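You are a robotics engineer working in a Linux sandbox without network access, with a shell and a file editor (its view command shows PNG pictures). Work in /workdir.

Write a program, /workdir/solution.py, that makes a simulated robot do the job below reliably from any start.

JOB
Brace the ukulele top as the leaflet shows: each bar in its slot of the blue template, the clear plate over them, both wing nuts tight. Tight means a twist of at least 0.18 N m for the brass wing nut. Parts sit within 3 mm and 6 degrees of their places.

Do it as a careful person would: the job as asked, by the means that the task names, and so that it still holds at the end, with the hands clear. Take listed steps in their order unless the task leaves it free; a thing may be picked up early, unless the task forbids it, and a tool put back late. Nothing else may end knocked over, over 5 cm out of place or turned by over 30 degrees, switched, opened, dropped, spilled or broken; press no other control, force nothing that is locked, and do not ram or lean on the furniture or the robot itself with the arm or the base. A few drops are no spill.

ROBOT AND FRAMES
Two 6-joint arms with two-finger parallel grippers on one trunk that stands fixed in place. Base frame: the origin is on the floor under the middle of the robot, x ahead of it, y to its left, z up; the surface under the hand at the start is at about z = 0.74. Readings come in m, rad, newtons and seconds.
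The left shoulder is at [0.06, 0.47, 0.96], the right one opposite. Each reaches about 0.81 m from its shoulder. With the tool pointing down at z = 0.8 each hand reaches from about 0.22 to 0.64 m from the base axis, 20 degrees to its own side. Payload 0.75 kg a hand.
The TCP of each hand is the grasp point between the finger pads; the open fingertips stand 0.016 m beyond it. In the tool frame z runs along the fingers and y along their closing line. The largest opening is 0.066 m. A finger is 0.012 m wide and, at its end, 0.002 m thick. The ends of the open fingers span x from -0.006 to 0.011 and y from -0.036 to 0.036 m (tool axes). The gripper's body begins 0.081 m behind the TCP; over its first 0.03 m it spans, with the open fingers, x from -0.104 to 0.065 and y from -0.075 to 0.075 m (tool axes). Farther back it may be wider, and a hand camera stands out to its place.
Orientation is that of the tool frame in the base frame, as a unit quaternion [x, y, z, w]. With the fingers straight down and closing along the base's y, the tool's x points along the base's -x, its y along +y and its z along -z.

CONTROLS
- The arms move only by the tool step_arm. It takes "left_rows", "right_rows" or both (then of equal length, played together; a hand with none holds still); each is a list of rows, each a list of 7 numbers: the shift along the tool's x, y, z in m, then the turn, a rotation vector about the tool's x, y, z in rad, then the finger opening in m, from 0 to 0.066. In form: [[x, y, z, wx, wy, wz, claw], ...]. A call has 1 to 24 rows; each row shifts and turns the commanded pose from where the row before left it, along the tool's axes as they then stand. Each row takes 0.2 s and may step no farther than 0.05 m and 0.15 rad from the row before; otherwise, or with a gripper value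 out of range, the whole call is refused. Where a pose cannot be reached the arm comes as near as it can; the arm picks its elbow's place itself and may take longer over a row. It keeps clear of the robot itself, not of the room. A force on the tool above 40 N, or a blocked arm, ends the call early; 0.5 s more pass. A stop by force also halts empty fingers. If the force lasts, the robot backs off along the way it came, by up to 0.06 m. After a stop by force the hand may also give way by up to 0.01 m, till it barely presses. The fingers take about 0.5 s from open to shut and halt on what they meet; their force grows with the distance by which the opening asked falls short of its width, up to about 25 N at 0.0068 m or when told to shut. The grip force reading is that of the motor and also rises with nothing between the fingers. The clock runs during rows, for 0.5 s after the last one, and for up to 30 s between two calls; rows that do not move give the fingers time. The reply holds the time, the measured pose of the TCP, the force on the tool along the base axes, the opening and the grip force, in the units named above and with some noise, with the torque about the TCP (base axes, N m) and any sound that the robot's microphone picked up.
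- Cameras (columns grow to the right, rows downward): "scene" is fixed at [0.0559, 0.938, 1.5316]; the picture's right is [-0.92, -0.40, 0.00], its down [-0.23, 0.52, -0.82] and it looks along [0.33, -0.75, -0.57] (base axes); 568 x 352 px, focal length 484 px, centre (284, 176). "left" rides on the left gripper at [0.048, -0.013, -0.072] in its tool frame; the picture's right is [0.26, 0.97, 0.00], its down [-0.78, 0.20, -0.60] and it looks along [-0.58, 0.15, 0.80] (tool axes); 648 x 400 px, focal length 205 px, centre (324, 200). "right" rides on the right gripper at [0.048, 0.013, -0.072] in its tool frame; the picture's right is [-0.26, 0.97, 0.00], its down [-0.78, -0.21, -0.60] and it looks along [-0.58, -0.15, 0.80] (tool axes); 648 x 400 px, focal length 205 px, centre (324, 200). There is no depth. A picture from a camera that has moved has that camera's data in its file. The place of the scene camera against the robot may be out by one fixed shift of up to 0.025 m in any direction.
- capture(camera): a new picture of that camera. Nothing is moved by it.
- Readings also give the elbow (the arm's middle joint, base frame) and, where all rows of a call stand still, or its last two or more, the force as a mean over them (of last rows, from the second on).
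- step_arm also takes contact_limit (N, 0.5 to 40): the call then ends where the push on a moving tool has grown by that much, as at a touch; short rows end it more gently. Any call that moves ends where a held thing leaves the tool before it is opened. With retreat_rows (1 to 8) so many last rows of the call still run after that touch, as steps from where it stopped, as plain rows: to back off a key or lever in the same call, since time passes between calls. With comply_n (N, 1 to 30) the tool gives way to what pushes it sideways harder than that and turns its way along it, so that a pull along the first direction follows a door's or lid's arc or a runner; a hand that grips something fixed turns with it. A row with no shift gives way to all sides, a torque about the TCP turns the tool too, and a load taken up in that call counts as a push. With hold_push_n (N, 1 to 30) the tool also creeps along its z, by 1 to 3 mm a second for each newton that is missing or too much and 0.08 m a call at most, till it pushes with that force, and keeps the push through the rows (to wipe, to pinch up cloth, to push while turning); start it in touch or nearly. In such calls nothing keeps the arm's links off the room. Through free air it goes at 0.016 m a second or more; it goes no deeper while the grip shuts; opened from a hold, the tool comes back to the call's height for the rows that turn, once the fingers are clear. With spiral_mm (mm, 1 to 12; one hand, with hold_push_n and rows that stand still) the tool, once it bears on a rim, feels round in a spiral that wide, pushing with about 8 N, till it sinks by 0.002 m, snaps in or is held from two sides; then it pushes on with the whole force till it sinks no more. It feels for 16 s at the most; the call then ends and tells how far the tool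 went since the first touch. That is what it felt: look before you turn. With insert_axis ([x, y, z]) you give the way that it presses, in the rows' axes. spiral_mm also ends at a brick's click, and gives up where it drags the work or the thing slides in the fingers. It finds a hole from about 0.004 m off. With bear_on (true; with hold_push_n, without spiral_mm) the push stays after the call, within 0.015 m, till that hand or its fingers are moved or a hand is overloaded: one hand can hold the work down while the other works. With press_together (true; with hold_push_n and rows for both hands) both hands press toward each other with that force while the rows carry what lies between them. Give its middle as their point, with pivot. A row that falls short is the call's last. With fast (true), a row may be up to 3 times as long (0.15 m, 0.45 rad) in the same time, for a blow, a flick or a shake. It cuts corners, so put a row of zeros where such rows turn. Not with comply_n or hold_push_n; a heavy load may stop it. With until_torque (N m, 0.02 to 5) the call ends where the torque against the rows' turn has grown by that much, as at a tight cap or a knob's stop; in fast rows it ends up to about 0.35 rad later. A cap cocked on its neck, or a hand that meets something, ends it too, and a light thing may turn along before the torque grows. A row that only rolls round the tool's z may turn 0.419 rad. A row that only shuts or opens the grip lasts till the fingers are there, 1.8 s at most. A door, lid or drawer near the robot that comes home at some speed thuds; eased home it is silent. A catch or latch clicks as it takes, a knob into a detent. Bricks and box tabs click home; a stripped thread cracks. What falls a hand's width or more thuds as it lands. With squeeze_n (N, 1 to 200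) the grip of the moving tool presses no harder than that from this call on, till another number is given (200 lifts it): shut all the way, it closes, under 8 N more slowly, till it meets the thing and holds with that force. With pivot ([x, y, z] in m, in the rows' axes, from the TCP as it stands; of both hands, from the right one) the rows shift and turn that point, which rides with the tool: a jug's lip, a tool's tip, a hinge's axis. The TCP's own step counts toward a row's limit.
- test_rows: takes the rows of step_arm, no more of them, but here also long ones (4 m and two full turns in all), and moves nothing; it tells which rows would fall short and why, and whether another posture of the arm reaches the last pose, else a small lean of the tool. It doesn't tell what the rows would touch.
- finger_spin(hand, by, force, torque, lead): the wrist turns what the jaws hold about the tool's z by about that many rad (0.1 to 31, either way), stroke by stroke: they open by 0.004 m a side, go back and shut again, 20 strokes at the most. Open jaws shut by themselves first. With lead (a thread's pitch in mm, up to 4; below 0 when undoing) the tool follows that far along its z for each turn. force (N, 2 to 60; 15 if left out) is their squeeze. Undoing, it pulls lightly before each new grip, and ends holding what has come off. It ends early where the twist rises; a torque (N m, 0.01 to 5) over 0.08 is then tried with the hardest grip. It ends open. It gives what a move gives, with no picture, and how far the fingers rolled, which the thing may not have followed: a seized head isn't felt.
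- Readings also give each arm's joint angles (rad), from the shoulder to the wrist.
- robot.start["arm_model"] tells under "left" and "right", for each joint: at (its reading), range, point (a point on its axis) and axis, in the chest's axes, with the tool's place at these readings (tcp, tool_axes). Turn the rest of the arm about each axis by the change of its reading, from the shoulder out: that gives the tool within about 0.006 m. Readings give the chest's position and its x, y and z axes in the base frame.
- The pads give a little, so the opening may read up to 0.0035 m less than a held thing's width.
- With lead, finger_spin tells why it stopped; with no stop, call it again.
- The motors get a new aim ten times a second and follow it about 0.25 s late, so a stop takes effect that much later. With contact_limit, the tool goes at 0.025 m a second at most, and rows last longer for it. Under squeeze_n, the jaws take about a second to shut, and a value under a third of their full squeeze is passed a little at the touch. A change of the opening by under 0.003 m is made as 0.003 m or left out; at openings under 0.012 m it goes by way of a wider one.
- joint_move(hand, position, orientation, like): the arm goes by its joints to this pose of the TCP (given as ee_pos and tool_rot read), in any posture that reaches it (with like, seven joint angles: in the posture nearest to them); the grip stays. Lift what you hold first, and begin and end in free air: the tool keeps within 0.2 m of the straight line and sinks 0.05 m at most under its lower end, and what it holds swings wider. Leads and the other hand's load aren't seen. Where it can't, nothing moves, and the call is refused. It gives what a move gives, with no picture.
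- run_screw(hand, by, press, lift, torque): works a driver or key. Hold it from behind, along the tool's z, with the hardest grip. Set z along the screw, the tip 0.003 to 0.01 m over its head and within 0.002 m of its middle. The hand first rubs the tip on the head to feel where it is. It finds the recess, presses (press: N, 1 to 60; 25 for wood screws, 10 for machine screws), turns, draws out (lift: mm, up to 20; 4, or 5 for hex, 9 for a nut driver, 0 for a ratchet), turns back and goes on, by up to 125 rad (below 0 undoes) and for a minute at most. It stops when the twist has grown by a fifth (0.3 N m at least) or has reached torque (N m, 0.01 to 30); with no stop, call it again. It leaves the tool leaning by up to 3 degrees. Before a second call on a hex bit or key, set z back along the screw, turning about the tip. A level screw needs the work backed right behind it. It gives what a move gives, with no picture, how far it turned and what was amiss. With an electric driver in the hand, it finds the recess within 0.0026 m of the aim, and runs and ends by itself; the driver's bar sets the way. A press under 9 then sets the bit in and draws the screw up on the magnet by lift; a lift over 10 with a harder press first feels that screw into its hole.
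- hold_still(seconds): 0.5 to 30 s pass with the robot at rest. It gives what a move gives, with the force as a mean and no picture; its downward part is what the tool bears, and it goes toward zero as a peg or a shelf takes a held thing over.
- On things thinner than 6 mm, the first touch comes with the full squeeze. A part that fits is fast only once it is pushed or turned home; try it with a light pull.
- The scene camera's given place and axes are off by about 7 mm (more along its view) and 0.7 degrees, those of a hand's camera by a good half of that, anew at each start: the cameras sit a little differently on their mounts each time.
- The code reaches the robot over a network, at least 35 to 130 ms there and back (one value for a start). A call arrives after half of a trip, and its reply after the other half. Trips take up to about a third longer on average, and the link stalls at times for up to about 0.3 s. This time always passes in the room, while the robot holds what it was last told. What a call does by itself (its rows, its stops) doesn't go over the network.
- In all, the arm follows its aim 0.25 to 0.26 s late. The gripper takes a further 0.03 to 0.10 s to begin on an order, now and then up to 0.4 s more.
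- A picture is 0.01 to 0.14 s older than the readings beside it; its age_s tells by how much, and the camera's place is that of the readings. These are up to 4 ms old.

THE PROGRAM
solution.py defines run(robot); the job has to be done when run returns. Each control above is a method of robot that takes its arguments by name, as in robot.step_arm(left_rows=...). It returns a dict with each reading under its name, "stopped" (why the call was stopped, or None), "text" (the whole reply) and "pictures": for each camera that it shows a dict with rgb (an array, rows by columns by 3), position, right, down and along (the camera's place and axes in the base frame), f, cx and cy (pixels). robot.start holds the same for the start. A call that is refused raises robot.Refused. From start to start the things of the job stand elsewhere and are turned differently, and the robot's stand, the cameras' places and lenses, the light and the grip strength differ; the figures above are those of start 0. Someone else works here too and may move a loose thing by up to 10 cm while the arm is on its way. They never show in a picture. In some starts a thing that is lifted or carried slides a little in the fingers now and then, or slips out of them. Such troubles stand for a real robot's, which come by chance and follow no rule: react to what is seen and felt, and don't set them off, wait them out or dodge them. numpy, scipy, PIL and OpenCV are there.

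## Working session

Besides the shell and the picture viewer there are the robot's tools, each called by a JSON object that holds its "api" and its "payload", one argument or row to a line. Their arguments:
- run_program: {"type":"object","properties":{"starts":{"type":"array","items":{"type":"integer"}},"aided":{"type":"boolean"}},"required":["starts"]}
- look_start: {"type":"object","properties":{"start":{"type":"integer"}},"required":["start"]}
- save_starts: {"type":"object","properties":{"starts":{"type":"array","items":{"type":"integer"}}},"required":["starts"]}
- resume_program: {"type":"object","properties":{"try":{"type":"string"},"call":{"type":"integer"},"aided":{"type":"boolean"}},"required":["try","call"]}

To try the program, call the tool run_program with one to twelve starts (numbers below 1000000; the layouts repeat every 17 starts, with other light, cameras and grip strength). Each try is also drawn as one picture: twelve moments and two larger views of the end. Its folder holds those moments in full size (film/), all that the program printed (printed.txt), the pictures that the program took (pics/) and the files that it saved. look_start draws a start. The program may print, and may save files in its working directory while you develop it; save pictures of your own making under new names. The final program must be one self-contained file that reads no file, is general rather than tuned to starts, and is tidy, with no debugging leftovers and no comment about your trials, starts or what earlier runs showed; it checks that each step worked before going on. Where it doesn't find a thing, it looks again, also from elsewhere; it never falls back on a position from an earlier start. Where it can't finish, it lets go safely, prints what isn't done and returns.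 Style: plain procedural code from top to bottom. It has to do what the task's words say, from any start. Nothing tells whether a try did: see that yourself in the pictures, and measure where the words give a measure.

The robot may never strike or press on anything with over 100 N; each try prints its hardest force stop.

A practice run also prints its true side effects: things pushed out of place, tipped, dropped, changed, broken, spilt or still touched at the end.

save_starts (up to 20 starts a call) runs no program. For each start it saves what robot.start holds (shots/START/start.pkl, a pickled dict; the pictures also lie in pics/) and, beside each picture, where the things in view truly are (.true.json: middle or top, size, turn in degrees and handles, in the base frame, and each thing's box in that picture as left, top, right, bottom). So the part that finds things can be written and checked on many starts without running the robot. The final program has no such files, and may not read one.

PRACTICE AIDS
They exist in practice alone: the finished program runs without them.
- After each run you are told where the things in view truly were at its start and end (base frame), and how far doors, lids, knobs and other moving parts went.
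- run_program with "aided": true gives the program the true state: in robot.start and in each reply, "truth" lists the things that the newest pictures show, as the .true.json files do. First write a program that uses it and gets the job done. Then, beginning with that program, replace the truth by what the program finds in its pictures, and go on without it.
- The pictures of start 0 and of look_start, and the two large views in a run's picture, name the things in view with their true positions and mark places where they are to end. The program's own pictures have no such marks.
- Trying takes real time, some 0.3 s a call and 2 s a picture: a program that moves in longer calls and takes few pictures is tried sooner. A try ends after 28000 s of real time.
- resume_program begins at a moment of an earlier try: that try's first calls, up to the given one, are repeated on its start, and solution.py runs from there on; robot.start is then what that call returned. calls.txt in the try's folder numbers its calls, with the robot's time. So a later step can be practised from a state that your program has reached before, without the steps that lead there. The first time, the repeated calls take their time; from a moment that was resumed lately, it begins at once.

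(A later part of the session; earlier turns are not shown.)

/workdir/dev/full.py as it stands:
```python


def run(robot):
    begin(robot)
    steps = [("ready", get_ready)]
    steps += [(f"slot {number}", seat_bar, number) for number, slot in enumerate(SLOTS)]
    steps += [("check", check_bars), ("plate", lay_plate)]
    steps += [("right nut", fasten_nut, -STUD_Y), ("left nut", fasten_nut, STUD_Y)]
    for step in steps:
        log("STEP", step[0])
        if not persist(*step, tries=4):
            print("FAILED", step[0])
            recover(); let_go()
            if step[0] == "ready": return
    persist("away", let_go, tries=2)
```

```bash
cd /workdir && wc -l src/*.py dev/hook.py dev/full.py && cat src/00_head.py src/10_arm.py src/12_parts.py src/15_room.py
```

```text
    91 src/00_head.py
   195 src/10_arm.py
    72 src/12_parts.py
   141 src/15_room.py
   254 src/20_sight.py
   141 src/25_shape.py
   192 src/27_find.py
   200 src/28_survey.py
   197 src/30_grasp.py
   195 src/40_move.py
   307 src/50_job.py
    63 dev/hook.py
    15 dev/full.py
  2063 total
"""Brace the ukulele top: seven bars into their slots, the clear plate, two wing nuts.

Lengths are in metres. "World" is the jig's own frame: origin on the table under the
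jig's middle, y along the instrument toward its lower bout, z up.
"""
import cv2
import numpy as np
from scipy import ndimage
from scipy.interpolate import CubicSpline
from scipy.optimize import least_squares
from scipy.spatial.transform import Rotation

MM = 0.001
DEG = np.pi / 180
UP = np.array([0.0, 0.0, 1.0])
DOWN = np.diag([-1.0, 1.0, -1.0])          # tool axes with the fingers straight down
HANDS = ("left", "right")
SIDE = {"left": 1, "right": -1}
OTHER = {"left": "right", "right": "left"}
WIDE = 0.066                               # largest finger opening

JOB = {}                                   # the robot and what is known of the work
ARM = {}                                   # state and calibration of each arm


class Setback(Exception):
    """A step did not work, and may be tried again."""


def turn(vector):
    return cv2.Rodrigues(np.asarray(vector, float))[0]


def turn_of(matrix):
    return Rotation.from_matrix(matrix).as_rotvec()


def about_x(angle):
    c, s = np.cos(angle), np.sin(angle)
    return np.array([[1, 0, 0], [0, c, -s], [0, s, c]])


def about_y(angle):
    c, s = np.cos(angle), np.sin(angle)
    return np.array([[c, 0, s], [0, 1, 0], [-s, 0, c]])


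def about_z(angle):
    c, s = np.cos(angle), np.sin(angle)
    return np.array([[c, -s, 0], [s, c, 0], [0, 0, 1]])


def norm(vectors):
    return np.linalg.norm(vectors, axis=-1)


def unit(vectors):
    return vectors / (norm(vectors)[..., None] + 1e-12)


def compose(a, b):
    """Pose b, given in frame a, expressed in a's parent. A pose is (position, axes)."""
    return a[0] + a[1] @ b[0], a[1] @ b[1]


def invert(pose):
    return -pose[1].T @ pose[0], pose[1].T


def carry(pose, points):
    return pose[0] + points @ pose[1].T


def shifted(pose, shift):
    return pose[0] + shift, pose[1]


def nudged(pose, step):
    """A pose shifted by step[:3] and turned about its own origin by step[3:]."""
    return pose[0] + step[:3], turn(step[3:]) @ pose[1]


def heading_of(pose):
    return np.arctan2(pose[1][1, 0], pose[1][0, 0])


def difference(a, b):
    """The step that nudges pose b onto pose a."""
    return np.r_[a[0] - b[0], turn_of(a[1] @ b[1].T)]


# ---------------------------------------------------------------- the arms

UPPER_ARM, FOREARM, WRIST_TO_TCP = 0.3059, 0.3000, 0.1997
ELBOW_CRANK = 0.1974
WRIST_AXES = np.array([[0.0, 0, 1], [0, 1, 0], [-1, 0, 0]])
# Joints: waist, upper arm's rise, elbow's bend, forearm roll, wrist pitch, wrist roll.
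JOINT_LOW = np.array([-2.9, 0.19, 0.25, -2.0, 0.22, -2.95])
JOINT_HIGH = np.array([2.9, 2.2, 2.5, 2.0, 2.12, 2.95])
DEAD_BAND = np.array([1.3, 11.0, 6.5, 2.5, 3.3, 3.0]) * 1e-3     # half widths, from friction
DROOP = np.array([0.0, 19.0, -5.0, 0.0, -1.0, 0.0]) * 1e-3
RUN_UP = 6e-3                               # least travel of a joint in a careful approach
SPARE = 0.03                                # how far past the limits a joint may be aimed

# Calibration: joint offsets, give under gravity, camera mount, pose of the jig.
OFFSET, GIVE, MOUNT, STAND = slice(0, 6), slice(6, 8), slice(8, 14), slice(14, 20)
PRIOR = np.r_[1e-4, [0.8 * DEG] * 2, [2.5 * DEG] * 3, 0.006, 0.006, [4 * MM] * 3, [0.3 * DEG] * 3,
              0.03, 0.03, 0.006, 0.4 * DEG, 0.4 * DEG, 5 * DEG]


def shoulder(hand):
    return np.array([0.06, 0.47 * SIDE[hand], 0.96])


def forward(hand, q):
    """Tool pose in the base frame for these joint angles."""
    upper = about_z(q[0]) @ about_y(-q[1])
    fore = upper @ about_y(q[2])
    axes = fore @ about_x(q[3]) @ about_y(q[4]) @ about_x(q[5]) @ WRIST_AXES
    return shoulder(hand) + upper[:, 0] * UPPER_ARM + fore[:, 0] * FOREARM + axes[:, 2] * WRIST_TO_TCP, axes


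def inverse(hand, pose):
    """Joint angles for a tool pose in the base frame; a straight arm where it is too far."""
    d = pose[0] - WRIST_TO_TCP * pose[1][:, 2] - shoulder(hand)
    waist = np.arctan2(d[1], d[0])
    bend = np.arccos(np.clip((d @ d - UPPER_ARM ** 2 - FOREARM ** 2) / (2 * UPPER_ARM * FOREARM), -1, 1))
    rise = np.arctan2(d[2], np.hypot(d[0], d[1])) + np.arctan2(FOREARM * np.sin(bend), UPPER_ARM + FOREARM * np.cos(bend))
    rest = (about_z(waist) @ about_y(bend - rise)).T @ pose[1]
    pitch = np.arccos(np.clip(rest[0, 2], -1, 1))
    roll = np.arctan2(rest[1, 2], -rest[2, 2])
    rest = (about_x(roll) @ about_y(pitch)).T @ rest
    return np.array([waist, rise, bend, roll, pitch, np.arctan2(rest[2, 1], rest[1, 1])])


def joint_errors(q, fit):
    """True joint angles less the ones that are read."""
    errors = fit[OFFSET].copy()
    errors[1] += fit[GIVE][0] * (np.cos(q[1]) - 0.8)
    errors[2] += fit[GIVE][1] * (np.cos(q[2] - q[1]) - 0.9)
    return errors


def jig_in_base(fit):
    return nudged(JOB["jig"], fit[STAND])


def tool_at(hand, q, fit=None):
    """True tool pose in the world for these joint readings."""
    fit = ARM[hand]["fit"] if fit is None else fit
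    return compose(invert(jig_in_base(fit)), forward(hand, q + joint_errors(q, fit)))


def joints_for(hand, pose):
    """The joint readings at which the tool truly has this pose in the world."""
    fit = ARM[hand]["fit"]
    q = inverse(hand, compose(jig_in_base(fit), pose))
    return q - joint_errors(q, fit)


def tool(hand):
    return tool_at(hand, ARM[hand]["q"])


def within_limits(q):
    return bool(np.all(q > JOINT_LOW) and np.all(q < JOINT_HIGH))


def reachable(hand, pose):
    return within_limits(joints_for(hand, pose))


def position_jacobian(hand, q):
    here = forward(hand, q)[0]
    return np.array([forward(hand, q + step)[0] - here for step in np.eye(6) * 1e-6]).T / 1e-6


def note(reply):
    """Take in a reply's readings; the finely read position sharpens the joint angles."""
    for hand in HANDS:
        a, mirror = reply[hand + "_joint angles"], -SIDE[hand]
        q = np.array([mirror * a[0], np.pi / 2 - ELBOW_CRANK - a[1], a[3] - ELBOW_CRANK, mirror * a[4], a[5], mirror * a[6]])
        jac = position_jacobian(hand, q)
        q += np.linalg.solve(jac.T @ jac + 0.04 * np.eye(6), jac.T @ (reply[hand + "_ee_pos"] - forward(hand, q)[0]))
        ARM[hand].update(q=q, gap=reply[hand + "_finger_gap"], force=np.array(reply[hand + "_ft_force"]),
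                         torque=np.array(reply[hand + "_torque"]))
    return reply


def take_over(hand):
    """Start from where the arm stands, after the robot has set the commanded pose itself."""
    arm = ARM[hand]
    arm.update(command=forward(hand, arm["q"]), goal=arm["q"].copy(), way=np.zeros(6))


def play(hand, aims, opening=None, rest=0, **options):
    """Command a series of joint angles, one row or more for each. False if the torque asked for ended it."""
    arm = ARM[hand]
    arm["opening"] = float(np.clip(arm["opening"] if opening is None else opening, 0, WIDE))
    rows = []
    for aim in list(aims) + list(aims[-1:]) * rest:
        (start, axes), end = arm["command"], forward(hand, np.clip(aim, JOINT_LOW - SPARE, JOINT_HIGH + SPARE))
        shift, spin = end[0] - start, turn_of(axes.T @ end[1])
        rolls = norm(spin[:2]) + norm(shift) < 1e-7
        count = int(max(norm(shift) / 0.049, norm(spin) / (0.41 if rolls else 0.149))) + 1
        for _ in range(count):
            row = np.r_[axes.T @ shift, spin] / count
            rows.append([*map(float, row * (abs(row) > 1e-8)), arm["opening"]])
            axes = axes @ turn(spin / count)
        arm["command"] = end
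    for first in range(0, len(rows), 24):
        reply = note(JOB["robot"].step_arm(**{hand + "_rows": rows[first:first + 24]}, **options))
        if reply["stopped"] or "out of reach" in reply["text"]:
            take_over(hand)
            if "until_torque" in options and "torque" in str(reply["stopped"]):
                return False
            raise Setback(f"the {hand} arm stopped: {reply['stopped'] or 'out of reach'}")
    return True


def follow(hand, path, opening=None, rest=0, **options):
    """Lead the joints along a path, aiming past it by the friction that holds each back."""
    arm = ARM[hand]
    aims = []
    for q in path:
        arm["way"] = np.where(abs(q - arm["goal"]) > 0.3e-3, np.sign(q - arm["goal"]), arm["way"])
        arm["goal"] = q
        aims.append(q + arm["way"] * DEAD_BAND + arm["trim"])
    return play(hand, aims, opening, rest, **options)


def line(hand, start, end, pace):
    """Joint path along the straight line between two poses, in steps of at most pace."""
    step = difference(end, start)
    count = int(max(norm(step[:3]) / pace, norm(step[3:]) / (4 * pace))) + 1
    return [joints_for(hand, nudged(start, step * (i + 1) / count)) for i in range(count)]


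def aim_of(hand):
    return tool_at(hand, ARM[hand]["goal"])


def glide(hand, pose, pace=0.012, opening=None, rest=0):
    return follow(hand, line(hand, aim_of(hand), pose, pace), opening, rest)


def set_fingers(hand, opening, rest=1, **options):
    arm = ARM[hand]
    return play(hand, [inverse(hand, arm["command"])], opening, rest, **options)


def approach(hand, pose, back):
    """Come to a pose from a little way back, so that friction holds each joint on a known side.
    The miss trims the aim of later moves; it is returned."""
    arm = ARM[hand]
    goal = joints_for(hand, pose)
    run_up = joints_for(hand, shifted(pose, back)) - goal
    start = np.where(abs(run_up) > RUN_UP, run_up, np.where(run_up > 1.5e-3, RUN_UP, -RUN_UP))
    run_up *= start * run_up > 0
    follow(hand, [goal + start] * 2 + [goal + 0.6 * run_up + 0.4 * (start - run_up)]
           + [goal + share * run_up for share in (0.33, 0.17, 0.07, 0)])
    short = goal - arm["q"]
    arm["trim"] = np.clip(arm["trim"] + short * np.minimum(0.4 + 50 * abs(short), 0.8), -0.04, 0.04)
    return difference(pose, tool(hand))


def settle(hand, pose, back=0.015 * UP, tolerance=1 * MM, tries=4):
    """Approach a pose in free air until the miss across the way in is within tolerance."""
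    for _ in range(tries):
        miss = approach(hand, pose, back)
        along = miss[:3] @ unit(back)
        if max(norm(miss[:3] - along * unit(back)), abs(along) / 2, 0.06 * norm(miss[3:])) < tolerance:
            return


def close_in(hand, pose, pace=3 * MM):
    """Glide to a pose, and make up some of what friction or a load leaves short."""
    arm = ARM[hand]
    glide(hand, pose, pace)
    aim = inverse(hand, arm["command"])
    for share in (0.7, 0.5):
        if norm(pose[0] - tool(hand)[0]) > 1.5 * MM:
            aim = aim + share * (arm["goal"] - arm["q"])
            play(hand, [aim], rest=1)


# ---------------------------------------------------------------- shapes

def block(xs, ys, zs):
    """Corners of a box whose extents are given in mm."""
    return np.array([[x, y, z] for z in zs for y in ys for x in xs]) * MM


def frustum(near, far):
    """Corners of the solid between two rectangles, each (xs, ys, z) in mm."""
    return np.vstack([block(xs, ys, [z]) for xs, ys, z in (near, far)])


def prism(profile, width):
    return np.array([[x, y, z] for x, z in profile for y in (-width / 2, width / 2)]) * MM


def cylinder(radius, zs):
    a = np.arange(0, 360, 15) * DEG
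    return np.vstack([np.c_[radius * np.cos(a), radius * np.sin(a), z + 0 * a] for z in zs]) * MM


def rounded_block(half, radius):
    """Corners of a box of these half sizes in mm whose edges are rounded."""
    bulge = radius * unit(np.array([[1, 0, 0], [0, 1, 0], [0, 0, 1], [1, 1, 0], [1, 0, 1], [0, 1, 1], [1, 1, 1]]))
    return (block(*[(-1, 1)] * 3)[:, None] * (np.array(half) - radius + bulge)).reshape(-1, 3)


def bar_shape(length, width):
    half = [(length / 2, -6.5), (length / 2, 0.5), (length / 2 - 12, 6.5)]
    return [prism(half + [(-x, z) for x, z in half], width)]


# Each part has its origin in its middle, x along its length and z up.
NUT_WING = np.array([(5.4, -7.8), (11.2, -6.1), (17, 2.5), (15, 8.5), (10, 7.1), (4.7, -0.3)])
NUT_HUB = -4 * MM * UP
SHAPES = {"long cross bar": bar_shape(108, 9), "short cross bar": bar_shape(84, 9),
          "long brace": bar_shape(88, 7), "short brace": bar_shape(42, 7),
          "wing nut": [cylinder(7.5, (-8.5, 0.5)), prism(NUT_WING, 3.2), prism(NUT_WING * [-1, 1], 3.2)],
          "plate": [rounded_block((85, 10, 9), 2.7)]}              # seen by its wooden handle
PLATE_SHEET = block((-160, 160), (-42, 42), (-17, -9))
HALF = {kind: np.vstack(parts).max(0) for kind, parts in SHAPES.items()}

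# A finger, with y counted outward from its pad, and the rest of the gripper, in the tool frame.
TIP = np.array([3.4, 0, 16]) * MM
FINGER_END = frustum(((-1.55, 8.3), (0, 1.6), 16), ((-14.2, 15.6), (3.4, 17.3), -20))
FINGER_ROOT = [frustum(((-14.2, 15.6), (3.4, 17.3), -20), ((-22, 30), (6, 23), -49)),
               frustum(((-22, 30), (6, 23), -49), ((-26, 27), (7, 25), -66))]
FINGER = [frustum(((-1.6, 8.3), (0, 1.8), 16), ((-21, 23), (5.5, 26), -40)),
          frustum(((-21, 23), (5.5, 26), -40), ((-24, 31), (6, 26), -52)),
          frustum(((-24, 31), (6, 26), -52), ((-26, 24), (7, 27), -68))]
GRIPPER = [block((-26, 30), (-64, 64), (-81, -102)), block((-104, -45), (-28, 28), (-91, -135)),
           block((34, 65), (-25, 25), (-72, -95)), block((-32, 32), (-32, 32), (-102, -230))]


def both_fingers(parts, gap):
    return [(part + [0, gap / 2, 0]) * [1, side, 1] for side in (-1, 1) for part in parts]


def fill(corners, spacing):
    """A grid of points throughout a solid of eight corners."""
    solid = corners.reshape(2, 2, 2, 3)
    for axis in range(3):
        near, far = solid.take([0], axis), solid.take([1], axis)
        count = int(norm(far - near).max() / spacing) + 2
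        solid = np.concatenate([near + (far - near) * share for share in np.linspace(0, 1, count)], axis)
    return solid.reshape(-1, 3)


FINGER_POINTS = np.vstack([fill(part, 11 * MM) for part in FINGER])
GRIPPER_POINTS = np.vstack([fill(part, 17 * MM) for part in GRIPPER])


# ---------------------------------------------------------------- room to move

BOARD_TOP, BASE_TOP, TEMPLATE_TOP, STUD_TOP = 7 * MM, 27 * MM, 34 * MM, 67 * MM
STUD_Y = 0.146
HERE = (np.zeros(3), np.eye(3))


def solid(corners, pose=HERE, round_=False):
    """An obstacle: the box, or upright cylinder, that holds these points of a posed body."""
    low, high = corners.min(0), corners.max(0)
    return carry(pose, (low + high) / 2), pose[1], (high - low) / 2, round_


def supports():
    """The flat tops that a part may lie on: bench, board, the jig's base, its template, the plate."""
    found = [solid(block((-137, 900), (-900, 900), (-200, 0))), solid(block((-110, 230), (-240, 300), (-50, 7)))]
    found += [solid(block(*extent), JOB["place"]) for extent in (
        ((-100, 100), (-162, 162), (0, 27)), ((-65, 65), (-125, 124), (0, 34)), ((-87, 87), (12, 100), (0, 34)))]
    return found + [solid(PLATE_SHEET, thing["pose"]) for thing in JOB["things"] if thing["kind"] == "plate" and not thing["hand"]]


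def ground(points):
    """The height of what lies under these points."""
    height = np.zeros(points.shape[:-1])
    for middle, axes, half, _ in supports():
        inside = np.all(abs((points - middle) * [1, 1, 0] @ axes)[..., :2] < half[:2], -1)
        height = np.maximum(height, inside * (middle[2] + half[2]))
    return height


def clutter(skip=None):
    """The studs, what stands around the board, and the parts that lie about."""
    found = [solid(cylinder(3, (0, 67)) + [0, y, 0], JOB["place"], True) for y in (-STUD_Y, STUD_Y)]
    found += [solid(block((0, 100), (-180, 243), (0, 290)), (np.array([0.239, 0, 0]), about_y(20 * DEG))),
              solid(block((-100, 170), (-490, -280), (0, 31))), solid(block((170, 300), (-450, -300), (0, 50))),
              solid(block((-400, 600), (470, 900), (0, 115)))]
    for position, sections in JOB["bottles"]:
        found += [solid(cylinder(radius, (0, top)) + position, HERE, True) for radius, top in sections]
    return found + [solid(np.vstack(SHAPES[thing["kind"]]), thing["pose"]) for thing in JOB["things"]
                    if thing is not skip and not thing["hand"]]


def hand_solids(pose, gap):
    return [solid(part, pose) for part in both_fingers(FINGER, gap) + GRIPPER]


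def obstacles(hand=None):
    """All that is in a hand's way: with the rest, the other hand and its load."""
    found = supports() + clutter()
    if hand:
        load = load_of(OTHER[hand])
        found += hand_solids(tool(OTHER[hand]), ARM[OTHER[hand]]["gap"])
        found += [solid(np.vstack(SHAPES[load["kind"]]), pose_of(load))] if load else []
    return found


def pose_of(thing):
    return compose(tool(thing["hand"]), invert(thing["grip"])) if thing["hand"] else thing["pose"]


def distances(points, solids):
    """Distance from each point to the nearest obstacle, below zero inside it."""
    nearest = np.full(len(points), 0.05)
    low, high = points.min(0), points.max(0)
    for middle, axes, half, round_ in solids:
        reach = abs(axes) @ half + 0.05
        if np.all(middle - reach < high) and np.all(middle + reach > low):
            out = abs((points - middle) @ axes)
            out = np.c_[norm(out[:, :2]), out[:, 2]] - half[1:] if round_ else out - half
            nearest = np.minimum(nearest, norm(np.maximum(out, 0)) + np.minimum(out.max(1), 0))
    return nearest


def hand_points(opening, thing=None, grip=None):
    """Points of a gripper and of what it holds, in the tool frame, with the margin that each needs."""
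    points = np.vstack(both_fingers([FINGER_POINTS], opening) + [GRIPPER_POINTS])
    margins = 1 * MM + 0.06 * np.minimum(TIP[2] - points[:, 2], 0.1)
    if thing is None:
        return points, margins
    size = HALF[thing["kind"]] / MM
    load = fill(PLATE_SHEET if thing["kind"] == "plate" else block(*np.c_[-size, size]), 14 * MM)
    return np.vstack([points, carry(invert(grip), load)]), np.r_[margins, np.zeros(len(load))]


def clearance(pose, cloud, solids):
    return float((distances(carry(pose, cloud[0]), solids) - cloud[1]).min())


def load_of(hand):
    return next((thing for thing in JOB["things"] if thing["hand"] == hand), None)


def cloud_of(hand, opening=None):
    thing = load_of(hand)
    gap = ARM[hand]["gap"] if opening is None else max(opening, ARM[hand]["gap"])
    return hand_points(gap, thing, thing and thing["grip"])


def joint_path(corners, speed):
    path, limits = [], speed * np.array([0.075, 0.075, 0.1, 0.12, 0.12, 0.13])
    for a, b in zip(corners, corners[1:]):
        count = int(np.ceil((abs(b - a) / limits).max() - 1e-6))
        path += [a + (b - a) * (i + 1) / count for i in range(count)]
    return path or [corners[-1]]


def travel(hand, pose, opening=None):
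    """Take the hand to a pose by the lowest way that keeps clear of everything."""
    start, goal = ARM[hand]["goal"], joints_for(hand, pose)
    ends, cloud, solids = (aim_of(hand), pose), cloud_of(hand, opening), obstacles(hand)
    room = [clearance(end, cloud, solids) for end in ends]
    base = carry(invert(JOB["jig"]), shoulder(hand))
    best = (-1.0, None)
    for height, retreat in [(0, 0), (0.09, 0), (0.13, 0), (0.17, 0), (0.15, 0.05), (0.2, 0.1), (0.26, 0.12)]:
        vias = [shifted(end, max(height - end[0][2], 0) * UP + retreat * unit((base - end[0]) * [1, 1, 0])) for end in ends]
        corners = [start] + [np.clip(joints_for(hand, via), JOINT_LOW, JOINT_HIGH) for via in vias] + [goal]
        spare = 0.0
        for q in joint_path(corners, 0.5):
            at = tool_at(hand, q)
            need = min([0.018] + [r - 2 * MM + 0.15 * norm(difference(at, end) * [1, 1, 1, 0.1, 0.1, 0.1]) for r, end in zip(room, ends)])
            spare = min(spare, clearance(at, cloud, solids) - need)
        if spare > best[0]:
            best = spare, corners
        if spare == 0:
            break
    load = load_of(hand)
    follow(hand, joint_path(best[1], 0.4 if load and load["kind"] == "plate" else 1.0), opening, rest=1)


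def rest_pose(hand):
    """Where a hand waits, in the base frame."""
    return np.array([0.27, 0.44 * SIDE[hand], 1.0]), DOWN


def park(hand):
    """Take the hand out of the other's way."""
    pose = compose(invert(JOB["jig"]), rest_pose(hand))
    if norm(tool(hand)[0] - pose[0]) > 0.04:
        travel(hand, pose)
```

```bash
cd /workdir && cat src/20_sight.py src/25_shape.py
```

```text
# ---------------------------------------------------------------- the jig, and seeing it

BASE_SIZE = (0.200, 0.324)
# Slots: kind of bar, middle x and y in mm, direction in degrees, length and width in mm.
SLOTS = [("long cross bar", 0, -92.2, 0, 109.4, 10.2), ("short cross bar", 0, -18.2, 0, 85.4, 10.2),
         ("long brace", 0, 43.3, 90, 89.0, 8.2), ("long brace", 30.9, 42.3, 80, 89.0, 8.2),
         ("long brace", -30.9, 42.3, 100, 89.0, 8.2),
         ("short brace", 27.0, 105.7, -20, 43.3, 8.2), ("short brace", -27.0, 105.7, 20, 43.3, 8.2)]
SOUND_HOLE = (-55.2, 24.8)                  # y and radius in mm
# Distance of the template's outline from the middle in mm, every 7.5 degrees from -y round to +y.
OUTLINE = [125.4, 125.5, 125.6, 123.5, 116.4, 104.4, 87.9, 72.2, 62.8, 58.3, 57.2, 58.2, 61.5,
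           67.2, 75.9, 86.9, 99.1, 109.8, 117.8, 122.3, 124.6, 125.2, 124.8, 124.0, 123.6]


def rectangle_edges(x, y, heading, length, width, spacing):
    """Points along a rectangle, with their outward normals."""
    points, normals = [], []
    for quarter, (half, across) in enumerate([(length / 2, width / 2), (width / 2, length / 2)] * 2):
        axes = about_z(heading + quarter * np.pi / 2)
        span = max(across - 3 * MM, 0.2 * across)
        for t in np.linspace(-span, span, max(2, int(2 * span / spacing) + 1)):
            points.append(np.array([x, y, 0]) + axes @ [half, t, 0])
            normals.append(axes[:, 0])
    return np.array(points), np.array(normals)


def jig_edges():
    """Edge points, normals (out of the blue, or of the base) and owner: a slot's number,
    -1 for the template's other edges, -2 for the base."""
    parts = []
    for number, (_, x, y, heading, length, width) in enumerate(SLOTS):
        points, normals = rectangle_edges(x * MM, y * MM, heading * DEG, length * MM, width * MM, 6 * MM)
        parts.append((points + TEMPLATE_TOP * UP, -normals, number))
    a = np.arange(0, 360, 12) * DEG
    ray = np.c_[np.cos(a), np.sin(a), 0 * a]
    parts.append((ray * SOUND_HOLE[1] * MM + [0, SOUND_HOLE[0] * MM, TEMPLATE_TOP], -ray, -1))
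    radius = CubicSpline(np.linspace(-90, 90, len(OUTLINE)) * DEG, np.array(OUTLINE) * MM, bc_type="clamped")
    a = np.arange(-88.75, 90, 2.5) * DEG
    ray = np.c_[np.cos(a), np.sin(a), 0 * a]
    normals = unit(ray * radius(a)[:, None] - np.cross(UP, ray) * radius(a, 1)[:, None])
    for mirror in ([1, 1, 1], [-1, 1, 1]):
        parts.append((ray * radius(a)[:, None] * mirror + TEMPLATE_TOP * UP, normals * mirror, -1))
    points, normals = rectangle_edges(0, 0, 0, *BASE_SIZE, 8 * MM)
    parts.append((points + BASE_TOP * UP, normals, -2))
    return (np.vstack([p for p, _, _ in parts]), np.vstack([n for _, n, _ in parts]),
            np.concatenate([[owner] * len(p) for p, _, owner in parts]))


JIG_POINTS, JIG_NORMALS, JIG_OWNER = jig_edges()


def project(view, points, camera=None):
    position, axes = camera or view["camera"]
    local = (points - position) @ axes
    return local[..., :2] / np.maximum(local[..., 2:], 1e-4) * view["f"] + view["centre"]


def rays(view, pixels):
    local = np.concatenate([(pixels - view["centre"]) / view["f"], np.ones(pixels.shape[:-1] + (1,))], -1)
    return local @ view["camera"][1].T


def sample(image, pixels, method=cv2.INTER_LINEAR):
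    """The image's values at these pixel positions; zero outside it."""
    flat = np.clip(pixels, -9, 3000).astype(np.float32).reshape(-1, 2)
    padded = np.vstack([flat, np.zeros((-len(flat) % 512 or 512, 2), np.float32)]).reshape(-1, 512, 2)
    values = cv2.remap(image, padded, None, method)
    return values.reshape((-1,) + image.shape[2:])[:len(flat)].reshape(pixels.shape[:-1] + image.shape[2:])


def level_grid(xs, ys, z):
    return np.stack([*np.meshgrid(xs, ys, indexing="ij"), np.full((len(xs), len(ys)), z)], -1)


def picture_normals(view, points, tangents, outward):
    """Where edge points show in the picture, and the edges' outward normals there."""
    pixels = project(view, points)
    along = unit(project(view, points + 1e-4 * tangents) - pixels)
    normals = np.c_[along[:, 1], -along[:, 0]]
    sign = np.sign(((project(view, points + 1e-4 * outward) - pixels) * normals).sum(1))
    return pixels, normals * sign[:, None]


def peak(values, index):
    """Sub-sample position of each row's peak at the given index."""
    rows, index = np.arange(len(values)), np.clip(index, 1, values.shape[1] - 2)
    before, at, after = values[rows, index - 1], values[rows, index], values[rows, index + 1]
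    return index + np.clip(0.5 * (before - after) / np.minimum(before - 2 * at + after, -1e-9), -0.5, 0.5)


def tones(colours):
    """Log red, green and blue, and glare. A tint is a set of weights on these."""
    return np.concatenate([np.log(colours + 12), np.clip((colours[..., 1:2] - 195) / 30, 0, 1)], -1)


def tint_gate(rise):
    """How well an edge suits a body, by how much the tint rises on leaving the body."""
    return np.clip(0.4 + rise / 0.25, 0.2, 1)


def find_edges(view, pixels, normals, tint, span):
    """Look along each normal for a sharp edge across which the tint rises.
    Returns the edges' pixels and their merit, from 0 to 1."""
    steps = np.arange(-span - 3, span + 3.6, 1 / 3)
    spots = pixels[:, None] + normals[:, None] * steps[:, None]
    colours = np.maximum(sample(view["rgb"], spots, cv2.INTER_CUBIC), 0)
    slope = 3 * norm(ndimage.gaussian_filter1d(colours, 2, axis=1, order=1))
    shade = ndimage.uniform_filter1d((tones(colours) * tint[:, None]).sum(2), 5, axis=1)
    merit = slope / (slope + 0.06 * ndimage.uniform_filter1d(norm(colours), 15, axis=1) + 2.5)
    merit *= tint_gate(np.roll(shade, -9, 1) - np.roll(shade, 6, 1)) * (abs(steps) <= span)
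    merit *= (slope >= np.roll(slope, 1, 1)) * (slope > np.roll(slope, -1, 1)) * (sample(view["clear"], spots) > 0.99)
    best = np.argmax(merit * np.exp(-0.35 * (steps / span) ** 2), 1)
    return pixels + normals * (steps[0] + peak(slope, best) / 3)[:, None], merit[np.arange(len(pixels)), best]


def robust_step(jacobian, misses, scale, stiffness, pull, trust=1.0):
    """The step that best removes the misses, with little heed to outliers. A prior of the given
    stiffness draws it toward pull. Returns it with its information matrix."""
    step = np.zeros(jacobian.shape[1])
    for _ in range(5):
        weighted = jacobian * (trust / (scale ** 2 + (misses + jacobian @ step) ** 2))[:, None]
        information = weighted.T @ jacobian
        step = np.linalg.solve(information + stiffness, stiffness @ pull - weighted.T @ misses)
    return step, information


def edge_jacobian(view, points, normals, pivot):
    """How far edge points move along their picture normals when nudged about a pivot."""
    position, axes = view["camera"]
    local = (points - position) @ axes
    slope = np.c_[normals, -(normals * local[:, :2]).sum(1) / local[:, 2]] * view["f"] / local[:, 2:] @ axes.T
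    return np.c_[slope, np.cross(points - pivot, slope)]


def track_jig(view, spans, spread):
    """Refine the view's camera pose on the jig's edges. Returns how many of them agree, what
    share of those in sight that is, and the information matrix."""
    start = view["camera"]
    stiffness = np.diag(1 / np.repeat(spread, 3) ** 2)
    for span in spans:
        position, axes = view["camera"]
        use = ((JIG_POINTS - position) @ axes[:, 2] > 0.02) & ~np.isin(JIG_OWNER, JOB["filled"])
        use &= (JIG_OWNER != -2) | (((position - JIG_POINTS) * JIG_NORMALS).sum(1) < 0)
        use &= sample(view["clear"], project(view, JIG_POINTS)) > 0.99
        if use.sum() < 30:
            view["camera"] = start
            return 0, 0.0, np.zeros((6, 6))
        points, outward = JIG_POINTS[use], JIG_NORMALS[use]
        pixels, normals = picture_normals(view, points, np.cross(UP, outward), outward)
        tint = np.where((JIG_OWNER[use] == -2)[:, None], [-0.9, 0.9, 0, 0], [0.4, 0, -0.4, 0])
        found, strength = find_edges(view, pixels, normals, tint, span)
        seen = strength > 0.3
        misses = ((pixels - found) * normals).sum(1)[seen]
        jacobian = -edge_jacobian(view, points[seen], normals[seen], position)
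        step, information = robust_step(jacobian, misses, max(0.35, span / 5), stiffness, difference(start, view["camera"]))
        view["camera"] = nudged(view["camera"], step)
    agree = int((abs(misses + jacobian @ step) < 0.7).sum())
    return agree, agree / use.sum(), information


def search_jig(view, reach):
    """Find the template within reach of the world's origin, for a roughly known camera pose."""
    cell = 2 * MM
    axis = np.arange(-reach - 0.16, reach + 0.16, cell)
    pixels = project(view, level_grid(axis, axis, TEMPLATE_TOP))
    colours = sample(view["rgb"], pixels)
    warmth = np.log((colours[..., 0] + 12) / (colours[..., 2] + 12))
    valid = (sample(view["clear"], pixels) > 0.99) & (colours.max(2) > 30)
    slopes = [ndimage.gaussian_filter(warmth, 1.2, order=order) for order in ((1, 0), (0, 1))]
    gain = ndimage.binary_erosion(valid, iterations=2) / (np.hypot(*slopes) + 0.03)
    slopes = np.dstack([slope * gain for slope in slopes]).astype(np.float32)
    guesses = []
    for heading in np.arange(-30, 31, 4) * DEG:
        for scale in (0.95, 1.0, 1.05):
            blue, axes = JIG_OWNER > -2, about_z(heading)
            cells = np.round(scale * JIG_POINTS[blue] @ axes.T / cell).astype(int) + 80
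            pattern = np.zeros((161, 161, 2), np.float32)
            pattern[cells[:, 0], cells[:, 1]] = (JIG_NORMALS[blue] @ axes.T)[:, :2]
            match = cv2.matchTemplate(slopes, pattern, cv2.TM_CCORR)
            i, j = np.unravel_index(match.argmax(), match.shape)
            guesses.append((match[i, j], heading, scale, np.array([axis[i + 80], axis[j + 80], TEMPLATE_TOP])))
    start, results = view["camera"], []
    for _, heading, scale, middle in sorted(guesses, key=lambda guess: -guess[0])[:4]:
        back = about_z(-heading)
        view["camera"] = back @ (start[0] - middle) / scale + TEMPLATE_TOP * UP, back @ start[1]
        results.append((*track_jig(view, (8, 6, 6, 4, 4, 3, 2, 2), (0.03, 0.1)), view["camera"]))
    *best, view["camera"] = max(results, key=lambda result: result[0])
    return best


def camera_mount(hand, fit=None):
    return nudged(ARM[hand]["mount"], (ARM[hand]["fit"] if fit is None else fit)[MOUNT])


def camera_at(hand, q, fit=None):
    return compose(tool_at(hand, q, fit), camera_mount(hand, fit))


def calibrate(hand):
    """Fit the arm's errors to all its sightings of the jig and of its own fingertips."""
    arm = ARM[hand]

    def misses(scaled):
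        fit = scaled * PRIOR
        parts = [weight @ difference(camera_at(hand, q, fit), seen) for q, seen, weight in arm["sightings"]]
        parts += [weight @ difference(camera_mount(hand, fit), seen) for seen, weight in arm["tips"]]
        return np.concatenate([scaled] + parts)

    arm["fit"] = least_squares(misses, arm["fit"] / PRIOR, loss="soft_l1", f_scale=2, max_nfev=8, xtol=1e-3).x * PRIOR


def make_view(hand, picture):
    """A hand camera's picture, with the camera's pose as the arm's readings give it."""
    arm = ARM[hand]
    view = {"hand": hand, "rgb": np.asarray(picture["rgb"], np.float32), "f": picture["f"], "q": arm["q"],
            "centre": np.array([picture["cx"], picture["cy"]]) - 0.5, "gap": arm["gap"],
            "camera": camera_at(hand, arm["q"])}
    other = both_fingers(FINGER, ARM[OTHER[hand]]["gap"]) + GRIPPER
    view["clear"] = clear_of_fingers(view) * (1 - mask_of(view, other, tool(OTHER[hand]), 3))
    return view


def look(hand):
    return make_view(hand, JOB["robot"].capture(camera=hand)["pictures"][hand])


def fix_on_jig(view, reach):
    """The camera's pose in the jig's frame and its information matrix, or None. The jig is
    searched for within reach if its edges are not where they were."""
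    trial = {**view, "camera": compose(invert(JOB["place"]), view["camera"])}
    start = trial["camera"]
    agree, share, information = track_jig(trial, (6, 4, 3, 2, 2), (1.5 * MM, 0.25 * DEG))
    if (agree < 50 or share < 0.5) and reach:
        trial["camera"] = start
        agree, share, information = search_jig(trial, reach)
    return (trial["camera"], information) if agree >= 50 and share > 0.35 else None


def sight_jig(view, reach=0.03):
    """Where the jig stands as this hand sees it; None if it doesn't show. The jig lies loose
    on the board, so its known place follows, and the view is tied to that place."""
    fix = fix_on_jig(view, reach)
    if fix is None:
        return None
    jig = compose(view["camera"], invert(fix[0]))
    place = jig[0] * [1, 1, 0], about_z(heading_of(jig))
    moved = compose(place, invert(JOB["place"]))
    for thing in JOB["things"]:
        if thing["done"]:
            thing["pose"] = compose(moved, thing["pose"])
    JOB["place"], view["camera"] = place, compose(place, fix[0])
    return jig


def outline(view, parts, pose, spacing):
    """Points along the silhouette of a body of convex parts, about spacing pixels apart.
    Returns them with their pixels and their outward normals in the picture."""
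    hulls = []
    for part in parts:
        corners = carry(pose, part)
        pixels = project(view, corners)
        order = cv2.convexHull(pixels.astype(np.float32), returnPoints=False)[:, 0]
        sides = np.roll(pixels[order], -1, 0) - pixels[order]
        hulls.append((corners[order], pixels[order], norm(sides), unit(sides[:, ::-1] * [1, -1])))
    found = []
    for number, (corners, _, lengths, normals) in enumerate(hulls):
        ends = np.cumsum(np.minimum(lengths, 400))
        steps = np.arange(spacing / 2, ends[-1], spacing)
        side = np.searchsorted(ends, steps)
        back = (ends[side] - steps) / np.minimum(lengths[side], 400)
        points = np.roll(corners, -1, 0)[side] * (1 - back[:, None]) + corners[side] * back[:, None]
        pixels, free = project(view, points), np.ones(len(side), bool)
        for other, (_, starts, _, walls) in enumerate(hulls):
            if other != number:
                free &= (pixels @ walls.T - (starts * walls).sum(1)).max(1) > 0.5
        found.append(np.c_[points, pixels, normals[side]][free])
    found = np.vstack(found)
    return found[:, :3], found[:, 3:5], found[:, 5:]


def outline_weights(parts, pose, points):
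    """Weights that make each end of a body count as much as its middle."""
    along = (points - pose[0]) @ pose[1][:, 0]
    group = np.digitize(along, np.array([-1, 1]) * abs(max(part[:, 0].max() for part in parts) - 13 * MM))
    return 1 / (np.bincount(group)[group] + 2.0)


def fit_body(views, parts, pose, tint, spans, spread, slack=0.6 * MM, spacing=2.5):
    """Fit a body's silhouette to the edges in some views. spread is how far its pose may be out,
    as a matrix or along each axis; slack how far each camera may be.
    Returns the pose, the share of the outline in sight that agrees, and the information matrix."""
    start, count = pose, len(views)
    stiffness = np.eye(6 + 2 * count)
    stiffness[:6, :6] = np.linalg.inv(spread) if np.ndim(spread) == 2 else np.diag(1 / np.square(spread))
    stiffness[6:, 6:] /= (slack * views[0]["f"] / norm(pose[0] - views[0]["camera"][0]) + 1e-3) ** 2
    shifts = np.zeros(2 * count)
    for span in spans:
        found = [np.zeros((0, 11 + 2 * count))]
        for number, view in enumerate(views):
            points, pixels, normals = outline(view, parts, pose, spacing)
            pixels = pixels + shifts[2 * number:2 * number + 2]
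            use = sample(view["clear"], pixels) > 0.99
            if use.any():
                points, pixels, normals = points[use], pixels[use], normals[use]
                edges, merit = find_edges(view, pixels, normals, np.tile(tint, (len(pixels), 1)), span)
                jacobian = np.c_[edge_jacobian(view, points, normals, pose[0]), np.zeros((len(points), 2 * count))]
                jacobian[:, 6 + 2 * number:8 + 2 * number] = normals
                found.append(np.c_[points, merit, ((pixels - edges) * normals).sum(1), jacobian])
        found = np.vstack(found)
        points, merit, misses, rows = found[:, :3], found[:, 3], found[:, 4], found[:, 5:]
        if (merit > 0.15).sum() < 8:
            return start, 0.0, np.zeros((6, 6))
        trust = np.clip((merit - 0.1) / 0.35, 0, 1)
        step, information = robust_step(rows, misses, max(0.4, span / 5), stiffness, np.r_[difference(start, pose), -shifts], trust)
        weights = outline_weights(parts, pose, points)
        pose, shifts = nudged(pose, step[:6]), shifts + step[6:]
    return pose, (trust * np.exp(-((misses + rows @ step) / 0.9) ** 2)) @ weights / weights.sum(), information[:6, :6]


def edge_maps(view, tint):
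    """The picture's edges, as vectors at twice their angle, and its tint."""
    if "edges" not in view:
        smooth = cv2.GaussianBlur(view["rgb"], (0, 0), 1.0)
        down, right = np.gradient(smooth, axis=(0, 1))
        double = np.dstack([(right ** 2 - down ** 2).sum(2), 2 * (right * down).sum(2)])
        slope = np.sqrt(norm(double))
        view["edges"] = double / (slope * (slope + 0.06 * norm(smooth) + 2.5) + 1e-6)[..., None]
        view["tones"] = tones(smooth)
    return view["edges"], view["tones"] @ np.float32(tint)


def search_body(views, parts, poses, tint, shifts):
    """Try each pose at each shift. Returns (score, pose) for each pose's best shift, best first."""
    maps, results = [edge_maps(view, tint) for view in views], []
    for pose in poses:
        total, seen = 0.0, 1e-9
        for view, (edges, shade) in zip(views, maps):
            points, _, normals = outline(view, parts, pose, 3.5)
            pixels = project(view, points + shifts[:, None])
            clear, weights = sample(view["clear"], pixels), outline_weights(parts, pose, points)
            double = np.c_[normals[:, 0] ** 2 - normals[:, 1] ** 2, 2 * normals.prod(1)]
            gate = tint_gate(sample(shade, pixels + 3 * normals) - sample(shade, pixels - 2 * normals))
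            total = total + ((sample(edges, pixels) * double).sum(2) * gate * clear) @ weights
            seen = seen + (0.8 * clear + 0.2) @ weights
        best = np.argmax(total / seen)
        results.append(((total / seen)[best], shifted(pose, shifts[best])))
    return sorted(results, key=lambda result: -result[0])


def level_shifts(reach, step):
    axis = np.arange(-reach, reach + step / 2, step)
    return level_grid(axis, axis, 0.0).reshape(-1, 3)


def mask_of(view, parts, pose, margin):
    """1 where these convex parts cover the picture, or come within margin pixels of it."""
    mask = np.zeros(view["rgb"].shape[:2], np.uint8)
    for part in parts:
        corners = carry(pose, part)
        if ((corners - view["camera"][0]) @ view["camera"][1][:, 2]).min() > 0:
            pixels = np.clip(project(view, corners), -20000, 20000)
            cv2.fillConvexPoly(mask, cv2.convexHull(np.round(pixels).astype(np.int32)), 1)
    return cv2.dilate(mask, cv2.getStructuringElement(cv2.MORPH_ELLIPSE, (2 * margin + 1,) * 2)).astype(np.float32)


def clear_of_fingers(view):
    own = {**view, "camera": camera_mount(view["hand"])}
    clear = 1 - mask_of(own, both_fingers([FINGER_END] + FINGER_ROOT, view["gap"]), HERE, 2)
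    clear[:3] = clear[-3:] = clear[:, :3] = clear[:, -3:] = 0
    return clear


def find_fingertips(hand, views):
    """Tell from the fingertips' outline where the camera truly sits on the gripper."""
    arm = ARM[hand]
    mount, ends = arm["mount"], both_fingers([FINGER_END], views[0]["gap"])
    view = {**views[0], "rgb": np.max([view["rgb"] for view in views], 0), "camera": mount}
    points, _, normals = outline(view, ends, HERE, 2)
    points, normals = points[points[:, 2] > -0.01], normals[points[:, 2] > -0.01]
    light = np.log(view["rgb"].sum(2) + 40)
    slopes = np.dstack([ndimage.gaussian_filter(light, 1.5, order=order) for order in ((0, 1), (1, 0))])
    slopes /= norm(slopes)[..., None] + 0.06
    axis = np.arange(-13.5, 14, 1.5) * MM
    shifts = np.stack(np.meshgrid(axis, axis, axis), -1).reshape(-1, 3)
    shift = shifts[(sample(slopes, project(view, points + shifts[:, None])) * normals).sum((1, 2)).argmax()]
    view["clear"] = mask_of(view, [points], (shift, np.eye(3)), 6)
    pose, share, information = fit_body([view], [end - mount[0] for end in ends], (mount[0] + shift, np.eye(3)),
                                           [0.33, 0.33, 0.33, 0], (4, 3, 2, 2), PRIOR[MOUNT], slack=0, spacing=2)
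    if share > 0.4:
        seen = compose((mount[0], np.eye(3)), compose(invert(pose), mount))
        spread = 4 * np.linalg.inv(information + np.diag(1 / (9 * PRIOR[MOUNT] ** 2))) + np.diag([0.2 * MM] * 3 + [0] * 3) ** 2
        arm["tips"] = [(seen, np.linalg.cholesky(np.linalg.inv(spread)).T)]
    return share
```

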